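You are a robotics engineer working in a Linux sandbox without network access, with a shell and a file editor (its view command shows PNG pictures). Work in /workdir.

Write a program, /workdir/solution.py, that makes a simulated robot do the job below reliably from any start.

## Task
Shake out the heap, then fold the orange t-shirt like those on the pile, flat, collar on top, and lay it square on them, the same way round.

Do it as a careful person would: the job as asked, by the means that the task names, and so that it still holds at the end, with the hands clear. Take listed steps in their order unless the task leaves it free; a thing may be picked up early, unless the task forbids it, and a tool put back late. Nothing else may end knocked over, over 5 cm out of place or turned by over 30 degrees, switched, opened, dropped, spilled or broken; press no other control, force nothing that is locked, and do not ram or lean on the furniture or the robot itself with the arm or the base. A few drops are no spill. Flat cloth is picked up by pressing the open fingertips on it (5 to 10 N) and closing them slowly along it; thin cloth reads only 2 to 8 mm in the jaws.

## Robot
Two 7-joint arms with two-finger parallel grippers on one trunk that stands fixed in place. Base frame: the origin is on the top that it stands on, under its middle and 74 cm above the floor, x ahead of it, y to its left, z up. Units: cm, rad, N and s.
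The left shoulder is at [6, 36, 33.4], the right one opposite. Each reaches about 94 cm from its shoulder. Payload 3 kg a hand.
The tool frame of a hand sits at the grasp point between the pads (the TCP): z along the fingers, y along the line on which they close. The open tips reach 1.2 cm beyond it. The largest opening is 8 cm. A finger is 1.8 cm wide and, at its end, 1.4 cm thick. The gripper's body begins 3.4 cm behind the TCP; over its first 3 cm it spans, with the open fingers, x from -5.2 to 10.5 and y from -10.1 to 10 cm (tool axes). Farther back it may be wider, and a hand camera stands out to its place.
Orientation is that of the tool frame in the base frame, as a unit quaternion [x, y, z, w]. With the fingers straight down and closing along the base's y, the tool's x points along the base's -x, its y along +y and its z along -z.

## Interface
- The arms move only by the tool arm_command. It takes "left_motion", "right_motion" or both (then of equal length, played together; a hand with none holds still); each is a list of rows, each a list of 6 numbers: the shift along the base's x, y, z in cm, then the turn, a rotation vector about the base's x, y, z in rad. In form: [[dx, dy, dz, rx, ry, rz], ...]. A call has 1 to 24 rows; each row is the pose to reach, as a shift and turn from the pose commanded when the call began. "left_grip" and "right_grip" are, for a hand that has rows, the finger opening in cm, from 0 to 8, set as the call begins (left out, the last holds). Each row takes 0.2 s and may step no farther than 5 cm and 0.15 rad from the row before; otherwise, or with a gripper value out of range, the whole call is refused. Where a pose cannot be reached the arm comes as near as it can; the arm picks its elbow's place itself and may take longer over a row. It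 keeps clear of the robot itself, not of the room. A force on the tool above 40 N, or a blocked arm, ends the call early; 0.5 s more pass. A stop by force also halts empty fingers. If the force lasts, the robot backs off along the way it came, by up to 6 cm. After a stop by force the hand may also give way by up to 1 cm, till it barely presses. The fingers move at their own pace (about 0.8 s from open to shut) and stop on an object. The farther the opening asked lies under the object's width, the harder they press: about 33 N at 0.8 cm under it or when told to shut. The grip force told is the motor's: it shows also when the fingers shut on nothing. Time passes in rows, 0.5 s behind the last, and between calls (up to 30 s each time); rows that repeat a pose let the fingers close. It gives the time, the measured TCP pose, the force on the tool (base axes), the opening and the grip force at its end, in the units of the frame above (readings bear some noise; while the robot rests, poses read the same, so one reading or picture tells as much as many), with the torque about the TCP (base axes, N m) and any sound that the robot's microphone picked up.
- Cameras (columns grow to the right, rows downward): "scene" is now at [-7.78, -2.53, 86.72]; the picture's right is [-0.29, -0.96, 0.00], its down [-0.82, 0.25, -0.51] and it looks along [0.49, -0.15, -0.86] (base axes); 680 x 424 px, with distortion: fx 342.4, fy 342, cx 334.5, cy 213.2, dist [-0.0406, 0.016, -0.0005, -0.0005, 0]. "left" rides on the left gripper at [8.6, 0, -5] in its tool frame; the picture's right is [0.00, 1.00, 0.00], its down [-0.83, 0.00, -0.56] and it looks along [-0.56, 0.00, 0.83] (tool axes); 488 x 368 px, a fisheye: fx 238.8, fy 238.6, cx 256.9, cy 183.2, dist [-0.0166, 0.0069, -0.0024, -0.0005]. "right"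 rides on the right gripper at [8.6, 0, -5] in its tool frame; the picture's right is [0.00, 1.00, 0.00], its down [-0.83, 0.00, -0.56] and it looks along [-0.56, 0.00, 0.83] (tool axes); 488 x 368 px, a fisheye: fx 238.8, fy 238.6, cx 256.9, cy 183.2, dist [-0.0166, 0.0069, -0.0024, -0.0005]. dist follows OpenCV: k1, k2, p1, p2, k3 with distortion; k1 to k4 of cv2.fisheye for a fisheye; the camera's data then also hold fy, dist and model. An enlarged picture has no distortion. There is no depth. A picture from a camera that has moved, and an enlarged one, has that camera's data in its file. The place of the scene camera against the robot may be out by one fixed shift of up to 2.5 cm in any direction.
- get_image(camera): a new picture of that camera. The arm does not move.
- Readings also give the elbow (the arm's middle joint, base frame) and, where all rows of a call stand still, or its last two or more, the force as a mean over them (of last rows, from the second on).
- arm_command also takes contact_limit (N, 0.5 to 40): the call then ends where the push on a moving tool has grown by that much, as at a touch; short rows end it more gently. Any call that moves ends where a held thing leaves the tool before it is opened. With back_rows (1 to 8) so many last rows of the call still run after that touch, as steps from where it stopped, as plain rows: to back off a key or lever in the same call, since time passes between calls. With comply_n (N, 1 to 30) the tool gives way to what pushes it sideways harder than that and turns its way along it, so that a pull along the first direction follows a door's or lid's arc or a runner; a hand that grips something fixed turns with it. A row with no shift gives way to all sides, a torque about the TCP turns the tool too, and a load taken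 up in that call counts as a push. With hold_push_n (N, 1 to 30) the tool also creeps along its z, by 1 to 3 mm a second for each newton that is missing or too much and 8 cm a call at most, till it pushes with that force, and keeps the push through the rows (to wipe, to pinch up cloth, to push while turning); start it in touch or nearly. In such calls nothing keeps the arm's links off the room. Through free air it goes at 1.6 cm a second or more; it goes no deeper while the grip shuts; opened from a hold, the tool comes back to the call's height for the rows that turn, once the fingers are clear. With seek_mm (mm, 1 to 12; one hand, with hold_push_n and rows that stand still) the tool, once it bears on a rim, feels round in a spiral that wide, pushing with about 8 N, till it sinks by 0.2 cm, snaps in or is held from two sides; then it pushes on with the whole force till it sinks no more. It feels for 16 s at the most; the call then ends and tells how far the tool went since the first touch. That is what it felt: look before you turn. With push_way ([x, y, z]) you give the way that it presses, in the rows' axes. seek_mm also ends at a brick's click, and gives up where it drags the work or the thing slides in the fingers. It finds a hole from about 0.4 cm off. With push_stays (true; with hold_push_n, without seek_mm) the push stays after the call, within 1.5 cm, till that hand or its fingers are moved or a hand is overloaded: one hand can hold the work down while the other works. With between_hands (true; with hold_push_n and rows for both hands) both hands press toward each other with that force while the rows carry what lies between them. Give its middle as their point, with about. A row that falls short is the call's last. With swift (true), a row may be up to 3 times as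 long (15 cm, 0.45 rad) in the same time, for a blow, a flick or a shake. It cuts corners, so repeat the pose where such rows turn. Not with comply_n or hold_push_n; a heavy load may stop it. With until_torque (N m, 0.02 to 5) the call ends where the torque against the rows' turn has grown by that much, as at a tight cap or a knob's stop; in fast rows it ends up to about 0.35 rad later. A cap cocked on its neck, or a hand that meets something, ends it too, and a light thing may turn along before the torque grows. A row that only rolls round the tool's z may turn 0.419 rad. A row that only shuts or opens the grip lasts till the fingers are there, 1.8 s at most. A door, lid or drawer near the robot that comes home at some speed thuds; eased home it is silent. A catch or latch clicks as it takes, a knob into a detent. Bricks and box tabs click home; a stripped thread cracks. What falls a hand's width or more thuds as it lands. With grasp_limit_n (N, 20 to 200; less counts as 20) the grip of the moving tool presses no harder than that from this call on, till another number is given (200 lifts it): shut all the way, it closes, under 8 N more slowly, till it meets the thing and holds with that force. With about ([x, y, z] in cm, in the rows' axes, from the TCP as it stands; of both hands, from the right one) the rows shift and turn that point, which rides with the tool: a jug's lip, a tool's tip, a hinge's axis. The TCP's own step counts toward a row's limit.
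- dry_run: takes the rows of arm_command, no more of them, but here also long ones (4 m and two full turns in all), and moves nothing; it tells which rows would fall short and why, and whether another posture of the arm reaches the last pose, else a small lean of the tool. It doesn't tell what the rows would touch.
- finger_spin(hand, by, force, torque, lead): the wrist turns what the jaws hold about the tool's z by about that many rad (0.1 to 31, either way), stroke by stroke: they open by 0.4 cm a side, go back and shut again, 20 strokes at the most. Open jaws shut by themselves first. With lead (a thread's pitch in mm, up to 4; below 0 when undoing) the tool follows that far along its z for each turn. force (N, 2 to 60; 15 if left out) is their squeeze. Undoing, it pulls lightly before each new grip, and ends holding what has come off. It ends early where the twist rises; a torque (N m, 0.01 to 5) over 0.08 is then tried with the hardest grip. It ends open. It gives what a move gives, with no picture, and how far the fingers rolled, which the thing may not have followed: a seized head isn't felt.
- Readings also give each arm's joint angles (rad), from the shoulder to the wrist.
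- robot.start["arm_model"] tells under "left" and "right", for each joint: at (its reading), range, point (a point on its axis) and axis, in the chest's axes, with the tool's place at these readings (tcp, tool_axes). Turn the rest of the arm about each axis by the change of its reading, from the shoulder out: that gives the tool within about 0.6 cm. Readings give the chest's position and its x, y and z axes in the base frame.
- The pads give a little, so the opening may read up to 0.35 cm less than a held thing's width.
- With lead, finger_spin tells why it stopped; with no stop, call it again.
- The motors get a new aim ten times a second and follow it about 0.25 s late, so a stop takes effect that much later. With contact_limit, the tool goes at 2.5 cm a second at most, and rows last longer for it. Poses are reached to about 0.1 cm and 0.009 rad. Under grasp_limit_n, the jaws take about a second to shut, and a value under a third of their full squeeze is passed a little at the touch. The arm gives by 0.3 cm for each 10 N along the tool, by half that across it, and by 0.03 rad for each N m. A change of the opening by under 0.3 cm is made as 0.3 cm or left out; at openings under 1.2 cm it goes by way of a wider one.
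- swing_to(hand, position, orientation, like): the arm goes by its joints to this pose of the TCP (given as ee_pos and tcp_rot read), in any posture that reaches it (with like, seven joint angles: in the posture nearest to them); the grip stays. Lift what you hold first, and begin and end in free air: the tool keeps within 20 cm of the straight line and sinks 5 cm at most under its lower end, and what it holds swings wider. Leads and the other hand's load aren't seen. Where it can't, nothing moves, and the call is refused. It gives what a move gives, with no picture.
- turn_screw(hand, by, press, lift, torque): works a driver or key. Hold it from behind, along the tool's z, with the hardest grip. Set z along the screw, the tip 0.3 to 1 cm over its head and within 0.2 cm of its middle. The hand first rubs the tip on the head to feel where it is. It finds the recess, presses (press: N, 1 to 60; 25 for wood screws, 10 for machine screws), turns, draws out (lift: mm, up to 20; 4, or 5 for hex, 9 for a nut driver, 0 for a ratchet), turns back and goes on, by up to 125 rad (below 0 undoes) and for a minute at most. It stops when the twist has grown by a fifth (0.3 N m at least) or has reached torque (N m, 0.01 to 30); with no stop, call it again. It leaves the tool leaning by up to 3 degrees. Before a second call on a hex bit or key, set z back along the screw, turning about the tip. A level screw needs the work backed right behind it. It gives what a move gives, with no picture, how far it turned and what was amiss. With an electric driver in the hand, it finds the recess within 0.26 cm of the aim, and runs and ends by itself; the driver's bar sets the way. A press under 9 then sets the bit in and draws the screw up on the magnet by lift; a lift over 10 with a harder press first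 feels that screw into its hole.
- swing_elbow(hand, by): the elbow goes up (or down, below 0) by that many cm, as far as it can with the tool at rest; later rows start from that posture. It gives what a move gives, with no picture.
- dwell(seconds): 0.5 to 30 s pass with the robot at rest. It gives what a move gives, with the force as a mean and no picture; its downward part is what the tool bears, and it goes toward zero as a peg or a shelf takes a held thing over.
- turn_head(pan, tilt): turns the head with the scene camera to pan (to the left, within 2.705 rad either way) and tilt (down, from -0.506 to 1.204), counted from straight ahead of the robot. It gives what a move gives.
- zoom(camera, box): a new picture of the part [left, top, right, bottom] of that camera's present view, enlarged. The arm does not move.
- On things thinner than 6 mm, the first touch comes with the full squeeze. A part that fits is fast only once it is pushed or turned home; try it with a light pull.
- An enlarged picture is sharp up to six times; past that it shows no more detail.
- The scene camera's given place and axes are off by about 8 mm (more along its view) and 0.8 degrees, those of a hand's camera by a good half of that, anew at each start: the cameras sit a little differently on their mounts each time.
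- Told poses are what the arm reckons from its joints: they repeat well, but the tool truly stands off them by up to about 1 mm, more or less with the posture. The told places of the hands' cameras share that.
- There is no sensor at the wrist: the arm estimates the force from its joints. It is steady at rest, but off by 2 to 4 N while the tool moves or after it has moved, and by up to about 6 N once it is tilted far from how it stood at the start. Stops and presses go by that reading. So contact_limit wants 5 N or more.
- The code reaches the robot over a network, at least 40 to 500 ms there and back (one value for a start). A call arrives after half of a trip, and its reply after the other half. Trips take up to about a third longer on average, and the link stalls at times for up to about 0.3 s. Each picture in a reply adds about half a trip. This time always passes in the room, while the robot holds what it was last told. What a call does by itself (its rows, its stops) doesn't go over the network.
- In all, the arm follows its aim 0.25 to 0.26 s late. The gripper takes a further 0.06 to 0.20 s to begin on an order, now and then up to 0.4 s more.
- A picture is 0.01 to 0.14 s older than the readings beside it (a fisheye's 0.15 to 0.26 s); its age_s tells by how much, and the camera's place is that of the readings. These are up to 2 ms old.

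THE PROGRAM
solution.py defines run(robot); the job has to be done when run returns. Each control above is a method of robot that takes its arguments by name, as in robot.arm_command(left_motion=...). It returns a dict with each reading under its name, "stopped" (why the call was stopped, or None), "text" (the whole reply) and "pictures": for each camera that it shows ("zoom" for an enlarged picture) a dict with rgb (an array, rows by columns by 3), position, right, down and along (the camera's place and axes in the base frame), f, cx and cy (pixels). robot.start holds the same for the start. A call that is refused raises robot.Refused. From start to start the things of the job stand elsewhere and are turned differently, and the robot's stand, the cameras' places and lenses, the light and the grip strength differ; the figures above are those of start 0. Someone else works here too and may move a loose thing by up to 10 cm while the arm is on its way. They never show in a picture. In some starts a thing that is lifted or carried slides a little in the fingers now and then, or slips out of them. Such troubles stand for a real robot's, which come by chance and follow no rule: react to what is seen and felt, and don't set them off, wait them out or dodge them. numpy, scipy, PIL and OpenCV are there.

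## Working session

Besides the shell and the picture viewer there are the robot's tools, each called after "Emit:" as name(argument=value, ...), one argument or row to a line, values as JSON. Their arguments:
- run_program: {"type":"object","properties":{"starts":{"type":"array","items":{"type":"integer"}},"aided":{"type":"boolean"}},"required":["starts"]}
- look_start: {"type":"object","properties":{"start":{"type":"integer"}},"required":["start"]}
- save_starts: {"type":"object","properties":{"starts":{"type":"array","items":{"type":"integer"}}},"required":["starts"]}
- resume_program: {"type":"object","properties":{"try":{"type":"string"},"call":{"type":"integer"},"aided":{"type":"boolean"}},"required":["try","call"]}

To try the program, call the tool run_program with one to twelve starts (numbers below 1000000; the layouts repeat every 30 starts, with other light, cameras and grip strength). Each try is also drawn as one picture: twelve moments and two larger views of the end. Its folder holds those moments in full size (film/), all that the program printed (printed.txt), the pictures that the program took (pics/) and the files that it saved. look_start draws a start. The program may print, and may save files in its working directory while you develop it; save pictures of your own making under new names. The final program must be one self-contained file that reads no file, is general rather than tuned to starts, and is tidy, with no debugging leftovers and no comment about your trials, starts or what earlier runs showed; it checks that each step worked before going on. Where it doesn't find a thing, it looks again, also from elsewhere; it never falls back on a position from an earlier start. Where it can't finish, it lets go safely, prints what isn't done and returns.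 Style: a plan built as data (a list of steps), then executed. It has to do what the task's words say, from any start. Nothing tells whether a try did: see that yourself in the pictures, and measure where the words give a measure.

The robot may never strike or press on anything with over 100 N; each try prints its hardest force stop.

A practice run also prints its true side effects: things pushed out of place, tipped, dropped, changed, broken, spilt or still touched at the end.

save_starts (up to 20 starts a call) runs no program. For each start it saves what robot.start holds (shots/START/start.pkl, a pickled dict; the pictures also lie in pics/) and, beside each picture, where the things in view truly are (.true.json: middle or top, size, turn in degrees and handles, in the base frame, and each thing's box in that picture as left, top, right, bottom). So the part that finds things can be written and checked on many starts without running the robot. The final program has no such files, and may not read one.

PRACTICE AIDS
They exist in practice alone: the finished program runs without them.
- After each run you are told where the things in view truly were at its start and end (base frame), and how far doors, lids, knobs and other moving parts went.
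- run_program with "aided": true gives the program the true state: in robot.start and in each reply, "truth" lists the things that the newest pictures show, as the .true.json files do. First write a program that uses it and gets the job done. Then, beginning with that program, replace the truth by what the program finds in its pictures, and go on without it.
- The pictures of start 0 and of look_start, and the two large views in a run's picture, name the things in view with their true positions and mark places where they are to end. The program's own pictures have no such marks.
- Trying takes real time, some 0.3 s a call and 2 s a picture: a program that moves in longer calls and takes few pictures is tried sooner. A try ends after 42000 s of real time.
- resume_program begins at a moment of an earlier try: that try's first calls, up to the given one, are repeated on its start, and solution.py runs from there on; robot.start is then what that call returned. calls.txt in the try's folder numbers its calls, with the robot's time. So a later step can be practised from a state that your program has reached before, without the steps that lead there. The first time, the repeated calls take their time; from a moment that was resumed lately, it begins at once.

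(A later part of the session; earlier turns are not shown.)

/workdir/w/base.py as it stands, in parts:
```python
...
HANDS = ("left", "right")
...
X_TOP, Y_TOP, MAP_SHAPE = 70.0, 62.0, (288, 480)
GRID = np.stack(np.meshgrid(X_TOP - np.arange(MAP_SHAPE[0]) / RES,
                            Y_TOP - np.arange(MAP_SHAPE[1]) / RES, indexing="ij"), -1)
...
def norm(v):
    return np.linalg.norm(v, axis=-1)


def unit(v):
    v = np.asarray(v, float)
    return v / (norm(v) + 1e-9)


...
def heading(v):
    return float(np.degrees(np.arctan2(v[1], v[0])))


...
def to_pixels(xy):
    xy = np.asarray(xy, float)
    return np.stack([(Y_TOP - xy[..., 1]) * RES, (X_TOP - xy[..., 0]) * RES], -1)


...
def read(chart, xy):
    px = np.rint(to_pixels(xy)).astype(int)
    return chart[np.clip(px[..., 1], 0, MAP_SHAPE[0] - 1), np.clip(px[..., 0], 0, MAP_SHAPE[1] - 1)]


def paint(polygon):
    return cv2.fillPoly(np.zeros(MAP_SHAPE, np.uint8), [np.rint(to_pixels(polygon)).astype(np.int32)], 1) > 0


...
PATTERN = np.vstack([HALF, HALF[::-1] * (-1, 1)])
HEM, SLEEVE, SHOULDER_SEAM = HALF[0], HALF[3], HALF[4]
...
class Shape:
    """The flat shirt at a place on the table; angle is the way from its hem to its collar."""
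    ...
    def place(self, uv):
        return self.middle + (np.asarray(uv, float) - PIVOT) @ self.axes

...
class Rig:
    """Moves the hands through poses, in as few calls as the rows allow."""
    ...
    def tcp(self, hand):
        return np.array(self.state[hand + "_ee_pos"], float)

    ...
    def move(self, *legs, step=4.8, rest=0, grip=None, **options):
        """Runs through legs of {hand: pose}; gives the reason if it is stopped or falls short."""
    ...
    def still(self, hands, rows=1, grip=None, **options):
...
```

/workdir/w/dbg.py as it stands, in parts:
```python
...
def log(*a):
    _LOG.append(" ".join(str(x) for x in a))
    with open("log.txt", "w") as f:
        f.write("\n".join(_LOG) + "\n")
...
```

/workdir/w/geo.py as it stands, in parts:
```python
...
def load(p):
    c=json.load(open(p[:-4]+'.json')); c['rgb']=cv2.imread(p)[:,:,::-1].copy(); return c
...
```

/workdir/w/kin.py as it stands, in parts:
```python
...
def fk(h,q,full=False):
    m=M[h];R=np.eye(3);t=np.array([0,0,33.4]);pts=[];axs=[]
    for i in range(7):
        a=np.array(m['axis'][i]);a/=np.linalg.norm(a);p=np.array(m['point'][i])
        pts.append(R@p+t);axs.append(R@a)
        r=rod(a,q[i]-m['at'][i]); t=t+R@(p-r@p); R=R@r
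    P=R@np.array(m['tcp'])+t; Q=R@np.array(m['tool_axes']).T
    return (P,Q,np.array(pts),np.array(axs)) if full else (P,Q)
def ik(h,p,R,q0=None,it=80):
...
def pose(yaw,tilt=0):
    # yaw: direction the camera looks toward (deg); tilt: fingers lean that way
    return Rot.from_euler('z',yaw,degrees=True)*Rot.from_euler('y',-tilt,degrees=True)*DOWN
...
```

```bash
cd /workdir/w; cat > fake.py <<'E'
# test harness: scripted cloth drawn into the hand cameras' pictures; the arms move 9 cm higher than told
import inspect
class Fake:
    def __init__(s, robot, up=9.0, case=None):
        s.r, s.up, s.Refused = robot, up, robot.Refused
        s.w = {h: 8.0 for h in HANDS}
        s.start = s.fix(robot.start)
        s.case = int(abs(robot.start["left_ee_pos"][0]) * 100) % 6 if case is None else case
        log("CASE", s.case)
        s.polys = [np.array([(31, -26), (35, -5), (48, -13), (48, -26)], float)]
        s.sides = 0
    def fix(s, st):
        st = dict(st)
        for h in HANDS:
            p = list(st[h + "_ee_pos"]); p[2] -= s.up; st[h + "_ee_pos"] = p; st[h + "_width"] = s.w[h]
        return st
    def turn_head(s, **k): return s.r.turn_head(**k)
    def zoom(s, **k): return s.r.zoom(**k)
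    def swing_to(s, **k):
        k["position"][2] += s.up
        return s.fix(s.r.swing_to(**k))
    def arm_command(s, **k):
        k.pop("hold_push_n", None)
        for h in HANDS:
            if h + "_grip" in k: s.w[h] = max(0.4, k[h + "_grip"])
        if k.pop("contact_limit", None):
            j = s.job; want = 49 if j.held_line is None and not j.laid and not s.polys[0].shape[0] > 8 else j.span + 1.5
            n = int(np.clip((want - j.span) / 2, 1, 12))
            for h in HANDS: k[h + "_motion"] = k[h + "_motion"][:n]
        up0 = s.up
        return s.fix(s.r.arm_command(**k))
    def get_image(s, camera):
        r = s.r.get_image(camera=camera)
        if camera == "scene": return r
        cam = dict(r["pictures"][camera]); cam["position"] = np.array(cam["position"]) - (0, 0, s.up)
        names = [f.function for f in inspect.stack()]
        j = s.job
        if "pinch" not in names and "find_pile" not in names:
            if "hang_and_trail" in names:
                h = sorted(j.holding)[0]; p = j.rig.tcp(h)[:2]; g = -1 if h == "left" else 1
                s.polys = [p + np.array([(-6, 5 * g), (-7, 28 * g), (1, 36 * g), (7, 29 * g), (6, 5 * g)])]
            elif "lay_flat" in names:
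                L, R = j.held_line; c = s.case
                a, b = [(HEM * (-1, 1), SLEEVE), (SLEEVE * (-1, 1), HEM), (SLEEVE, SLEEVE * (-1, 1)), (HEM * (-1, 1), HEM), (HEM * (-1, 1), SLEEVE), (SLEEVE * (-1, 1), HEM)][c]
                ang = heading(R - L) - heading(b - a) + 90
                sh = Shape((0, 0), ang); sh.middle = (L + R) / 2 - sh.place((a + b) / 2)
                P = sh.place(PATTERN); n = unit([-(R - L)[1], (R - L)[0]]); d = (P - L) @ n
                dense = np.vstack([np.linspace(P[i - 1], P[i], 20) for i in range(len(P))]); d = (dense - L) @ n
                s.polys = [dense - np.minimum(d + 2, 0)[:, None] * n]
            elif "lay_by_side" in names:
                P = PATTERN.copy(); P[:, 0] = np.minimum(P[:, 0] * j.near, 8.8) * j.near
                s.polys = [j.laid.place(P)]; s.sh = j.laid
                s.sides += 1; j.face_down = s.case < 4 or s.sides > 1
            elif "fold_far_side" in names:
                s.sh = Shape(s.sh.middle + (2, 0), s.sh.angle)
                s.polys = [s.sh.place([(-9, 0), (9, 0), (9, 41), (-9, 41)])]
            elif "fold_in_half" in names:
                s.polys = [s.sh.place([(-9, 18), (9, 18), (9, 39), (-9, 39)])]
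        im = np.full(MAP_SHAPE + (3,), (190, 170, 140), np.uint8)
        im[(GRID[..., 0] < 55.3) & (GRID[..., 1] > -42.6)] = (120, 130, 135)
        pile = Shape([(28, 26), (40, 38), (28, 38), (40, 26), (34, 32), (30, 30)][s.case], [25, -25, -20, 20, 0, 10][s.case])
        im[paint(pile.place([(-9, 10), (9, 10), (9, 32), (-9, 32)]))] = (210, 100, 40)
        im[paint(pile.place([(-5, 24), (5, 24), (5, 27), (-5, 27)]))] = (230, 220, 210)
        for P in s.polys: im[paint(P)] = (210, 100, 40)
        U, V = np.meshgrid(np.arange(488), np.arange(368)); a = (U - cam["cx"]) / cam["f"]; b = (V - cam["cy"]) / cam["fy"]
        td = np.hypot(a, b) + 1e-9; t = td * (1 + 0.012 * td ** 2)
        D = (np.sin(t) * a / td)[..., None] * cam["right"] + (np.sin(t) * b / td)[..., None] * cam["down"] + np.cos(t)[..., None] * cam["along"]
        z = 5.0 if "find_pile" in names else 0.4
        k = (z - cam["position"][2]) / np.minimum(D[..., 2], -0.05)
        px = to_pixels(cam["position"][:2] + k[..., None] * D[..., :2]).astype(np.float32)
        cam["rgb"] = cv2.remap(im, px[..., 0], px[..., 1], cv2.INTER_LINEAR, borderValue=(100, 100, 100))
        return {"pictures": {camera: cam}}
_run, _Job = run, Job
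def run(robot, up=9.0, case=None):
    global Job
    if up:
        r = Rig(robot)
        r.move({"left": pose((45, 10), 20, -90), "right": pose((38, -38), 20, 90)})
        r.move({"left": pose((45, 8), 3, -90), "right": pose((38, -38), 3, 90)}, {"left": pose((45, 8), 1.8, -90), "right": pose((38, -38), 1.8, 90)}, grip={"left": 4, "right": 4})
        r.still(HANDS, 3, hold_push_n=7); r.still(HANDS, 1, grip=0, hold_push_n=7)
        r.move({"left": pose((45, 10), 25, -90), "right": pose((38, -38), 25, 90)})
        class S: pass
        w = S(); w.start = r.state; w.Refused = robot.Refused
        for n in ("turn_head", "zoom", "swing_to", "arm_command", "get_image"): setattr(w, n, getattr(robot, n))
        case = int(abs(robot.start["left_ee_pos"][0]) * 100) % 6
        robot = w
    f = Fake(robot, up, case)
    class Job(_Job):
        def __init__(s, robot):
            _Job.__init__(s, robot); f.job = s
    _run(f)
E
cat > mock1.py <<'E'
import sys,pickle,numpy as np,os
from scipy.spatial.transform import Rotation as Rot
sys.path.insert(0,'/workdir/w')
import kin
class R:
    class Refused(Exception):pass
    def __init__(s,i):
        s.start=pickle.load(open(f'/workdir/shots/{i}/start.pkl','rb')); s.s=dict(s.start); s.q={h:np.array(s.s[h+'_joint angles']) for h in('left','right')}
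    def get_image(s,camera):
        c=dict(s.start['pictures'][camera])
        if camera!='scene':
            Q=Rot.from_quat(s.s[camera+'_tcp_rot'])
            c['position']=np.array(s.s[camera+'_ee_pos'])+Q.apply([8.6,0,-5]); c['right']=Q.apply([0,1,0]); c['down']=Q.apply([-.83,0,-.5578]); c['along']=Q.apply([-.5578,0,.83])
        return {'pictures':{camera:c}}
    def zoom(s,**k): return {'pictures':{'zoom':s.start['pictures']['scene']}}
    def turn_head(s,**k): return s.s
    def swing_to(s,**k): s.q[k['hand']]=np.array(k['like']); s.s=dict(s.s); s.s[k['hand']+'_joint angles']=k['like']; return s.s
    def arm_command(s,**k):
        s.s=dict(s.s); bad={}
        for h in('left','right'):
            if h+'_motion' in k:
                m=np.array(k[h+'_motion']); d=np.diff(np.vstack([np.zeros(6),m]),axis=0); f=3 if k.get('swift') else 1
                assert len(m)<=24 and np.linalg.norm(d[:,:3],axis=1).max()<=5*f and np.linalg.norm(d[:,3:],axis=1).max()<=.15*f
                for row in m:
                    p=np.array(s.s[h+'_ee_pos'])+row[:3]; Q=Rot.from_rotvec(row[3:])*Rot.from_quat(s.s[h+'_tcp_rot'])
                    q=s.q[h].copy(); q[0]+=q[2]*.3; q[2]*=.7
                    s.q[h],e=kin.ik(h,p,Q,q); el=kin.fk(h,s.q[h],True)[2][3]
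                    if e>.3 or el[0]<-14: bad[h]=(p.round(1).tolist(),round(e,1),round(el[0]))
                s.s[h+'_ee_pos']=p.round(2).tolist(); s.s[h+'_tcp_rot']=Q.as_quat().tolist(); n=len(m); s.s[h+'_elbow']=el; s.s[h+'_joint angles']=s.q[h]
        s.s['t']+=n*.2+.8; s.s['stopped']=None
        if bad: print('  bad t=%.1f'%s.s['t'],bad)
        return s.s
os.makedirs('/tmp/mk',exist_ok=True); os.chdir('/tmp/mk'); os.system('rm -f *.png')
exec(''.join(open('/workdir/w/'+f+'.py').read() for f in('dbg','base','job','fake')))
run(R(0),0,int(sys.argv[1]))
print('\n'.join(l[:170] for l in _LOG if not l.startswith('  ') and not l.startswith('PINCH')))
E
for c in 0 1 2 3 4 5; do echo == $c; python3 mock1.py $c 2>&1 | grep -vE "^(pile|variant|table|STEP|CASE|FACE|FAR)"; done
```

```text
== 0
  bad t=55.4 {'right': ([30.5, -37.1, 6.4], np.float64(1.0), 14)}
  bad t=77.6 {'right': ([28.1, -32.8, 4.5], np.float64(0.6), 16)}
  bad t=79.8 {'right': ([28.7, -32.7, 4.3], np.float64(0.6), 17)}
wall 3
TAUT 46.1
ROUND t=59 area 0.82 matched 111 spilt 0
options [(9.3, 'left'), (17.3, 'right')] neck 1.00 face_down True
TAUT 27.4
ROUND t=84 area 0.77 matched 97 spilt 0
folded? band 1.00 edge [9.1 9.  8.9 8.7 8.6]
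MEASURE strip [ 36.8 -12.3] 107 [18.7 42. ] fill 0.96
MEASURE packet [36.1 -4.5] 103 [18.1 21.2] fill 1.01
== 1
  bad t=55.4 {'right': ([30.5, -37.1, 6.4], np.float64(1.0), 14)}
  bad t=75.4 {'right': ([28.1, -26.8, 4.5], np.float64(0.6), 15)}
wall 3
TAUT 46.1
ROUND t=59 area 0.82 matched 96 spilt 0
options [(8.9, 'right')] neck 1.00 face_down True
TAUT 27.1
ROUND t=82 area 0.77 matched 97 spilt 0
folded? band 1.00 edge [9.1 9.  8.9 8.7 8.6]
MEASURE strip [36.5 -6.4] 107 [18.9 41.9] fill 0.95
MEASURE packet [36.1  1.5] 103 [18.1 21.2] fill 1.01
== 2
  bad t=55.4 {'right': ([30.5, -37.1, 6.4], np.float64(1.0), 14)}
  bad t=76.8 {'right': ([25.0, -14.3, 8.3], np.float64(0.4), 11)}
wall 3
TAUT 46.1
ROUND t=59 area 0.78 matched 105 spilt 0
options [(17.6, 'left'), (9.6, 'right'), (9.2, 'left'), (0.0, None)] neck 0.00 face_down True
TAUT 27.7
ROUND t=83 area 0.77 matched 95 spilt 0
folded? band 1.00 edge [8.7 8.7 8.7 8.7 8.7]
MEASURE strip [35.2 -6.5] -90 [20. 41.] fill 0.92
MEASURE packet [ 36.2 -14.5] -90 [18. 21.] fill 1.03
== 3
  bad t=55.4 {'right': ([30.5, -37.1, 6.4], np.float64(1.0), 14)}
  bad t=76.0 {'right': ([28.6, -32.7, 4.5], np.float64(0.7), 16)}
wall 3
TAUT 46.1
ROUND t=59 area 0.77 matched 107 spilt 0
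options [(6.8, 'right'), (17.6, 'right'), (0.0, None)] neck 0.00 face_down True
TAUT 28.0
ROUND t=82 area 0.77 matched 97 spilt 0
folded? band 1.00 edge [9.1 9.  8.9 8.7 8.6]
MEASURE strip [ 36.8 -12.3] 107 [18.7 42. ] fill 0.96
MEASURE packet [36.1 -4.5] 103 [18.1 21.2] fill 1.01
== 4
  bad t=55.4 {'right': ([30.5, -37.1, 6.4], np.float64(1.0), 14)}
  bad t=77.6 {'right': ([28.1, -26.8, 4.5], np.float64(0.5), 16)}
  bad t=79.8 {'right': ([28.7, -26.7, 4.3], np.float64(0.4), 16)}
wall 3
TAUT 46.1
ROUND t=59 area 0.82 matched 112 spilt 0
options [(9.3, 'left'), (17.3, 'right')] neck 1.00 face_down True
TAUT 27.4
ROUND t=84 area 0.77 matched 97 spilt 0
folded? band 1.00 edge [9.1 9.  8.9 8.7 8.6]
MEASURE strip [36.5 -6.4] 107 [18.9 41.9] fill 0.95
MEASURE packet [36.1  1.5] 103 [18.1 21.2] fill 1.01
== 5
  bad t=55.4 {'right': ([30.5, -37.1, 6.4], np.float64(1.0), 14)}
  bad t=75.4 {'right': ([28.1, -29.1, 4.5], np.float64(0.6), 16)}
wall 3
TAUT 46.1
ROUND t=59 area 0.82 matched 96 spilt 0
options [(8.9, 'right')] neck 1.00 face_down True
TAUT 27.1
ROUND t=82 area 0.77 matched 97 spilt 0
folded? band 1.00 edge [8.9 8.8 8.7 8.5 8.4]
MEASURE strip [36.6 -8.6] 107 [18.8 41.9] fill 0.95
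MEASURE packet [36.1 -0.7] 103 [18.1 21.2] fill 1.01
```

```bash
cd /workdir/w; wc -l *.py; cat dbg.py; cat base.py
```

```text
  421 base.py
   35 dbg.py
  104 e1.py
   91 fake.py
   30 geo.py
  572 job.py
   53 kin.py
   30 lib0.py
   28 mock0.py
   36 mock1.py
   12 mont.py
   30 p1.py
   14 sheet.py
    8 t1.py
    7 t2.py
   12 t3.py
   12 t4.py
   22 t5.py
    3 t6.py
   10 t7.py
   24 t8.py
   13 t9.py
 1567 total
import time, traceback
TRUTH = {}
_LOG = []
_T = [time.time(), time.time()]
def wall(): return time.time() - _T[0]
def log(*a):
    _LOG.append(" ".join(str(x) for x in a))
    with open("log.txt", "w") as f:
        f.write("\n".join(_LOG) + "\n")
def log_call(s, args):
    log("  t=%.1f" % s["t"], *["%s %s w%.2f F%s e%.0f q%.1f" % (h[0], s[h + "_ee_pos"], s[h + "_width"], s[h + "_ft_force"], s[h + "_elbow"][0], s[h + "_joint angles"][2]) for h in HANDS],
        "%.0fs" % (time.time() - _T[1]), {k: v for k, v in args.items() if "motion" not in k} or "", s["stopped"] or "")
    _T[1] = time.time()
def note_truth(r):
    for t in r.get("truth") or []:
        if t["name"] == "orange t-shirt":
            if t["own_corners"] != TRUTH.get("own_corners"):
                log("    T", t["own_corners"], t["neck"], t["lies_open"], t["top_z"])
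            TRUTH.update(t)
_N = [0]
def show(name, rgb, mask=None, pts=(), lines=()):
    im = cv2.resize(np.ascontiguousarray(rgb[:, :, ::-1]), None, fx=2, fy=2, interpolation=cv2.INTER_CUBIC)
    P = lambda p: np.int32(np.rint(to_pixels(np.array(p)[..., :2]) * 2 + 0.5))
    if mask is not None:
        cv2.drawContours(im, [c * 2 for c in borders(mask)], -1, (0, 255, 0), 1)
    for l in lines:
        cv2.polylines(im, [P(l)], True, (255, 255, 0), 1)
    for p in pts:
        cv2.circle(im, tuple(int(v) for v in P(p)), 4, (255, 0, 255), -1)
    if TRUTH and im.shape[0] == 576:
        for n, p in zip("HHSSN", TRUTH["own_corners"] + [TRUTH["neck"]]):
            if p[2] < 9: cv2.putText(im, n, tuple(int(v) for v in P(p) + (-4, 4)), 0, 0.45, (255, 0, 0), 2)
    _N[0] += 1
    log("  show", _N[0], name)
    cv2.imwrite("d%02d_%s.png" % (_N[0], name), im)
import cv2
import numpy as np
from scipy.spatial.transform import Rotation as Rot

HANDS = ("left", "right")
OTHER = {"left": "right", "right": "left"}
SHOULDER = {"left": np.array([6.0, 36.0, 33.4]), "right": np.array([6.0, -36.0, 33.4])}
INWARD = {"left": -90.0, "right": 90.0}
DOWN = Rot.from_quat([0, 1, 0, 0])
RES = 4.0
X_TOP, Y_TOP, MAP_SHAPE = 70.0, 62.0, (288, 480)
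GRID = np.stack(np.meshgrid(X_TOP - np.arange(MAP_SHAPE[0]) / RES,
                            Y_TOP - np.arange(MAP_SHAPE[1]) / RES, indexing="ij"), -1)


class Trouble(Exception):
    """A step went otherwise than planned."""


# ---------------------------------------------------------------- geometry

def norm(v):
    return np.linalg.norm(v, axis=-1)


def unit(v):
    v = np.asarray(v, float)
    return v / (norm(v) + 1e-9)


def cross(a, b):
    a, b = np.asarray(a), np.asarray(b)
    return a[..., 0] * b[..., 1] - a[..., 1] * b[..., 0]


def heading(v):
    return float(np.degrees(np.arctan2(v[1], v[0])))


def direction(deg):
    return np.array([np.cos(np.radians(deg)), np.sin(np.radians(deg))])


def wrap(deg, period=360.0):
    return (deg + period / 2) % period - period / 2


def pose(xy, z, yaw, lean=(0.0, 0.0)):
    """TCP place, the way the hand's camera looks, and the way the fingers lean (degrees)."""
    return np.array([xy[0], xy[1], z, yaw, lean[0], lean[1]], float)


def attitude(p):
    lean = Rot.from_rotvec(np.radians([p[5], -p[4], 0.0]))
    return lean * Rot.from_euler("z", p[3], degrees=True) * DOWN


def comfortable(hand, xy, z, lean=(0.0, 0.0)):
    """Whether the arm reaches this with its elbow up and clear of the wall behind it."""
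    out = np.asarray(xy, float) - SHOULDER[hand][:2]
    tilt = np.radians(np.dot(lean, unit(out)))
    s, c = np.sin(tilt), np.cos(tilt)
    wrist = np.array([norm(out) - 20.7 * s - 8.8 * c, z + 20.7 * c - 8.8 * s - SHOULDER[hand][2]])
    span = norm(wrist)
    if wrist[0] < 12 or not 21.0 <= span <= 69.5:
        return False
    rise = np.arctan2(wrist[1], wrist[0]) + np.arccos((32.7 ** 2 + span ** 2 - 39.3 ** 2) / (65.4 * span))
    return SHOULDER[hand][0] + 32.7 * np.cos(rise) * unit(out)[0] >= -12.5


def reaching(hand, xy, z, yaw, lean=(0.0, 0.0)):
    """The pose, with the least further lean that makes it comfortable."""
    out = np.asarray(xy, float) - SHOULDER[hand][:2]
    way = unit(out) * (1 if norm(out) > 45 else -1)
    for more in range(0, 50, 2):
        leant = np.asarray(lean, float) + more * way
        if comfortable(hand, xy, z, leant) or np.dot(leant, way) > 40:
            break
    return pose(xy, z, yaw, leant)


# ---------------------------------------------------------------- pictures

def project(cam, pts):
    d = np.asarray(pts, float) - cam["position"]
    x, y, z = d @ cam["right"], d @ cam["down"], d @ cam["along"]
    k = cam.get("dist")
    if cam.get("model") == "fisheye":
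        r = np.hypot(x, y) + 1e-9
        t = np.minimum(np.arctan2(r, z), 1.5)
        g = t * (1 + k[0] * t ** 2 + k[1] * t ** 4 + k[2] * t ** 6 + k[3] * t ** 8) / r
        a, b = g * x, g * y
    else:
        a, b = x / np.maximum(z, 1e-3), y / np.maximum(z, 1e-3)
        if k is not None:
            r2 = np.minimum(a * a + b * b, 4.0)
            g = 1 + k[0] * r2 + k[1] * r2 ** 2 + k[4] * r2 ** 3
            a, b = (a * g + 2 * k[2] * a * b + k[3] * (r2 + 2 * a * a),
                    b * g + k[2] * (r2 + 2 * b * b) + 2 * k[3] * a * b)
    return np.stack([cam["cx"] + cam["f"] * a, cam["cy"] + cam.get("fy", cam["f"]) * b], -1)


def sample(cam, pts):
    """The colours at a grid of points, and which of them the camera sees past the fingers."""
    uv = project(cam, pts).astype(np.float32)
    rgb = cv2.remap(cam["rgb"], uv[..., 0], uv[..., 1], cv2.INTER_LINEAR)
    h, w = cam["rgb"].shape[:2]
    seen = (uv[..., 0] > 1) & (uv[..., 0] < w - 2) & (uv[..., 1] > 1) & (uv[..., 1] < h - 2)
    if cam.get("model") == "fisheye":
        seen &= (uv[..., 1] < 0.67 * h) & (norm(uv - (cam["cx"], cam["cy"])) < 0.97 * cam["f"])
    return rgb, seen


def top_view(cam, z=0.4):
    return sample(cam, np.dstack([GRID, np.full(MAP_SHAPE, z)]))


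def to_pixels(xy):
    xy = np.asarray(xy, float)
    return np.stack([(Y_TOP - xy[..., 1]) * RES, (X_TOP - xy[..., 0]) * RES], -1)


def to_table(px):
    px = np.asarray(px, float)
    return np.stack([X_TOP - px[..., 1] / RES, Y_TOP - px[..., 0] / RES], -1)


def read(chart, xy):
    px = np.rint(to_pixels(xy)).astype(int)
    return chart[np.clip(px[..., 1], 0, MAP_SHAPE[0] - 1), np.clip(px[..., 0], 0, MAP_SHAPE[1] - 1)]


def paint(polygon):
    return cv2.fillPoly(np.zeros(MAP_SHAPE, np.uint8), [np.rint(to_pixels(polygon)).astype(np.int32)], 1) > 0


def warmth(rgb):
    f = cv2.GaussianBlur(rgb.astype(np.float32), (0, 0), 0.7) + 4
    return (f[..., 0] - f[..., 2]) / f[..., 0], (f[..., 0] - f[..., 1]) / f[..., 0]


def orange(rgb):
    over_blue, over_green = warmth(rgb)
    return (over_blue > 0.42) & (over_green > 0.2)


def disc(cm):
    n = 2 * int(round(cm * RES)) + 1
    return cv2.getStructuringElement(cv2.MORPH_ELLIPSE, (n, n))


def grow(mask, cm):
    op = cv2.dilate if cm > 0 else cv2.erode
    return op(mask.astype(np.uint8), disc(abs(cm))) > 0


def borders(mask):
    return cv2.findContours(mask.astype(np.uint8), cv2.RETR_EXTERNAL, cv2.CHAIN_APPROX_NONE)[0]


def largest(mask):
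    """The largest patch, with its holes filled."""
    out = np.zeros(mask.shape, np.uint8)
    if mask.any():
        cv2.drawContours(out, [max(borders(mask), key=cv2.contourArea)], -1, 1, -1)
    return out > 0


def outline(mask):
    return to_table(max(borders(mask), key=cv2.contourArea)[:, 0]) if mask.any() else np.zeros((0, 2))


def white_print(rgb, cloth):
    """The pale, bright marks well inside the cloth."""
    inner = grow(cloth, -1.0)
    if not inner.any():
        return inner
    over_blue = warmth(rgb)[0]
    level = np.median(rgb[..., 0][inner])
    return inner & (over_blue < 0.68 * np.median(over_blue[inner])) & (rgb[..., 0] > 0.8 * level)


def table_edges(cam):
    """x of the table's far edge and y of its right edge."""
    rgb, seen = top_view(cam, 0.0)
    warm = np.where(seen & ~grow(orange(rgb) & (GRID[..., 1] > -38), 1), warmth(rgb)[0], np.nan)
    xs, ys = GRID[:, 0, 0], GRID[0, :, 1]

    def step(rows, at, lo, hi):
        profile = np.array([np.median(v[np.isfinite(v)]) if np.isfinite(v).any() else np.nan for v in rows])
        jump = np.nan_to_num(np.abs(profile[4:] - profile[:-4])) * ((at[2:-2] > lo) & (at[2:-2] < hi))
        near = np.abs(np.arange(len(jump)) - jump.argmax()) <= 3
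        return float(np.average(at[2:-2][near], weights=jump[near] + 1e-9))

    far = step(warm[:, (ys > -38) & (ys < 5)], xs, 46, 66)
    side = step(warm[(xs > 22) & (xs < far - 2)].T, ys, -54, -36)
    return far, side


class View:
    """The cloth within a region, seen from above; each spot is taken from the nearest cameras."""

    def __init__(self, cams, region, z=0.4):
        total, weights = np.zeros(MAP_SHAPE + (3,)), np.zeros(MAP_SHAPE)
        for cam in cams:
            rgb, seen = top_view(cam, z)
            weight = seen * np.exp(-norm(GRID - np.asarray(cam["position"])[:2]) / 2.5)
            total += rgb * weight[..., None]
            weights += weight
        self.rgb = (total / np.maximum(weights, 1e-30)[..., None]).astype(np.uint8)
        self.known = region & (weights > 0)
        warm = grow(grow(orange(self.rgb) & self.known, -0.25), 0.25)
        self.mask = largest(grow(grow(warm, 0.5), -0.5))
        self.area = self.mask.sum() / RES ** 2
        self.outline = outline(self.mask)
        self.free = read(grow(self.known, -0.75), self.outline)
        self.centre = GRID[self.mask].mean(0) if self.area else np.zeros(2)

    def around(self, point, radius=3.5):
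        """How much of a disc about the point is cloth, and the way out of that cloth."""
        inside = self.points[norm(self.points - point) < radius]
        return len(inside) / (np.pi * (radius * RES) ** 2), unit(point - inside.mean(0))

    @property
    def points(self):
        return GRID[self.mask]

    def corners(self):
        """The outline's tips, as (point, way out, sharpness from 0 to 1)."""
        kernel = disc(3.5).astype(np.float32)
        maybe = self.mask | (~self.known & grow(self.mask, 2.0))
        share = read(cv2.filter2D(maybe.astype(np.float32), -1, kernel / kernel.sum()), self.outline)
        found = []
        for i in np.argsort(share):
            point = self.outline[i]
            if share[i] < 0.45 and all(norm(point - other[0]) > 5 for other in found):
                found.append((point, self.around(point)[1], float(np.clip((0.5 - share[i]) / 0.25, 0, 1))))
        return found

    def extreme(self, point, out, slack, radius=4.0):
        """The outline's outermost point near the given one; slack is the cost of going sideways."""
        d = self.outline - point
        score = np.where(norm(d) < radius, d @ out - slack * np.abs(cross(d, out)), -np.inf)
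        return self.outline[score.argmax()] if np.isfinite(score).any() else None


# ---------------------------------------------------------------- the shirt's outline

# u runs across the shirt from its middle, v from the hem to the collar.
HALF = np.array([(15.2, 0), (15.3, 22.8), (19.3, 20.8), (24.4, 28), (14, 37), (6, 41.3), (3, 39.8)])
PATTERN = np.vstack([HALF, HALF[::-1] * (-1, 1)])
HEM, SLEEVE, SHOULDER_SEAM = HALF[0], HALF[3], HALF[4]
LENGTH = HALF[:, 1].max()
AREA = cv2.contourArea(PATTERN.astype(np.float32))
PIVOT = np.array([0.0, 21.0])


def misfit_chart():
    """The cost of an outline point by its place on the pattern: low on the border, high outside."""
    inside = paint(PATTERN - PIVOT + GRID.mean((0, 1))).astype(np.uint8)
    d = (cv2.distanceTransform(1 - inside, cv2.DIST_L2, 5) - cv2.distanceTransform(inside, cv2.DIST_L2, 5)) / RES
    return np.minimum(np.abs(d) / 2.0, 1) + np.clip((d - 2.0) / 2.5, 0, 2)


MISFIT = misfit_chart()


class Shape:
    """The flat shirt at a place on the table; angle is the way from its hem to its collar."""

    def __init__(self, middle, angle):
        self.middle, self.angle = np.asarray(middle, float), angle
        self.axes = np.array([direction(angle - 90), direction(angle)])

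    def place(self, uv):
        return self.middle + (np.asarray(uv, float) - PIVOT) @ self.axes

    def own(self, xy):
        return (np.asarray(xy, float) - self.middle) @ self.axes.T + PIVOT

    def covered(self, view, polygon):
        part = paint(self.place(polygon)) & view.known
        return (part & view.mask).sum() / max(part.sum(), 1)

    def spilt(self, view):
        return (view.mask & ~grow(paint(self.place(PATTERN)), 1.5)).sum() / RES ** 2

    def matched(self, view):
        """The length of the outline that runs along the pattern's border."""
        cost = read(MISFIT, self.own(view.outline[view.free]) - PIVOT + GRID.mean((0, 1)))
        return (cost < 0.65).sum() * 1.1 / RES


def fit_shape(view, guess=None):
    points, origin = view.outline[view.free][::4], GRID.mean((0, 1))

    def search(middle, angles, reach, step):
        steps = np.arange(-reach, reach + 1e-6, step)
        shifts = np.stack(np.meshgrid(steps, steps), -1).reshape(-1, 2)
        for angle in angles:
            axes = Shape(middle, angle).axes
            cost = read(MISFIT, (points - middle) @ axes.T - shifts[:, None] + origin).mean(1)
            yield cost.min(), Shape(middle + shifts[cost.argmin()] @ axes, angle)

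    if guess is None:
        rough = search(view.centre, range(0, 360, 5), 12, 1.2)
    else:
        rough = search(guess.middle, guess.angle + np.arange(-16, 17, 4), 7, 1.0)
    rough = sorted(rough, key=lambda found: found[0])[:5]
    fine = [found for _, s in rough for found in search(s.middle, s.angle + np.arange(-3, 4), 1.2, 0.3)]
    return min(fine, key=lambda found: found[0])[1]


# ---------------------------------------------------------------- the arms

class Rig:
    """Moves the hands through poses, in as few calls as the rows allow."""

    def __init__(self, robot):
        self.robot = robot
        self.state = robot.start
        self.at = {h: pose(self.tcp(h), 0, INWARD[h] / 2) for h in HANDS}
        for h in HANDS:
            self.settle(h)

    def tcp(self, hand):
        return np.array(self.state[hand + "_ee_pos"], float)

    def width(self, hand):
        return self.state[hand + "_width"]

    def settle(self, hand):
        """Takes the measured pose as the one that the hand is at."""
        turn = Rot.from_quat(self.state[hand + "_tcp_rot"])
        fingers = turn.apply([0, 0, 1])
        lean = unit(fingers[:2]) * np.degrees(np.arccos(np.clip(-fingers[2], -1, 1)))
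        upright = attitude(pose((0, 0), 0, 0, lean)) * DOWN.inv()
        yaw = heading((upright.inv() * turn).apply([-1, 0, 0]))
        last = self.at[hand][3]
        self.at[hand] = pose(self.tcp(hand), self.tcp(hand)[2], last + wrap(yaw - last), lean)

    def picture(self, camera):
        reply = self.robot.get_image(camera=camera)
        note_truth(reply)
        return reply["pictures"][camera]

    def closeup(self, scene, pts):
        """An enlarged picture, by the scene camera, of the space about these points."""
        uv = project(scene, pts).reshape(-1, 2)
        size = np.array(scene["rgb"].shape[1::-1])
        box = np.r_[np.clip(uv.min(0), 0, size - 40), np.clip(uv.max(0), 40, size)]
        reply = self.robot.zoom(camera="scene", box=[int(v) for v in box])
        note_truth(reply)
        return reply["pictures"]["zoom"]

    def command(self, **args):
        self.state = self.robot.arm_command(**args)
        log_call(self.state, args)
        return self.state["stopped"]

    def move(self, *legs, step=4.8, rest=0, grip=None, **options):
        """Runs through legs of {hand: pose}; gives the reason if it is stopped or falls short."""
        hands = [h for h in HANDS if any(h in leg for leg in legs) or h in (grip or {})]
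        turn = 0.4 if options.get("swift") else 0.135
        now = {h: self.at[h] for h in hands}
        rows = []
        for leg in legs:
            goal = {h: leg.get(h, now[h]) for h in hands}
            n = max(max(norm(goal[h][:3] - now[h][:3]) / leg.get("step", step),
                        np.radians(norm(goal[h][3:] - now[h][3:])) / turn) for h in hands)
            n = max(1, int(np.ceil(n - 1e-6)))
            rows += [{h: now[h] + (goal[h] - now[h]) * (i + 1) / n for h in hands} for i in range(n)]
            now = goal
        rows += [now] * rest
        args = {h + "_grip": float(w) for h, w in (grip or {}).items()}
        while rows:
            part, rows = rows[:24], rows[24:]
            for h in hands:
                back = Rot.from_quat(self.state[h + "_tcp_rot"]).inv()
                motion = np.array([np.r_[r[h][:3] - self.tcp(h), (attitude(r[h]) * back).as_rotvec()] for r in part])
                args[h + "_motion"] = self.legal(motion, options.get("swift")).tolist()
            stopped = self.command(**args, **options)
            args = {}
            if not stopped and any(norm(self.tcp(h) - part[-1][h][:3]) > 1.5 for h in hands):
                stopped = "a hand fell short of its pose"
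                log("  OFF", {h: np.round(part[-1][h]).tolist() for h in hands})
            for h in hands:
                if stopped:
                    self.settle(h)
                else:
                    self.at[h] = part[-1][h].copy()
            if stopped:
                return stopped
        return None

    @staticmethod
    def legal(motion, swift):
        scale = 3 if swift else 1
        last = np.zeros(6)
        for row in motion:
            for part, limit in ((slice(0, 3), 4.98 * scale), (slice(3, 6), 0.149 * scale)):
                d = row[part] - last[part]
                row[part] = last[part] + d * min(1.0, limit / (norm(d) + 1e-9))
            last = row
        return motion

    def still(self, hands, rows=1, grip=None, **options):
        args = {h + "_motion": [[0.0] * 6] * rows for h in hands}
        if grip is not None:
            args.update({h + "_grip": float(grip) for h in hands})
        stopped = self.command(**args, **options)
        for h in hands:
            self.at[h][:3] = self.tcp(h)
        return stopped

    def shifted(self, hand, by):
        p = self.at[hand].copy()
        p[:3] += by
        return p
```

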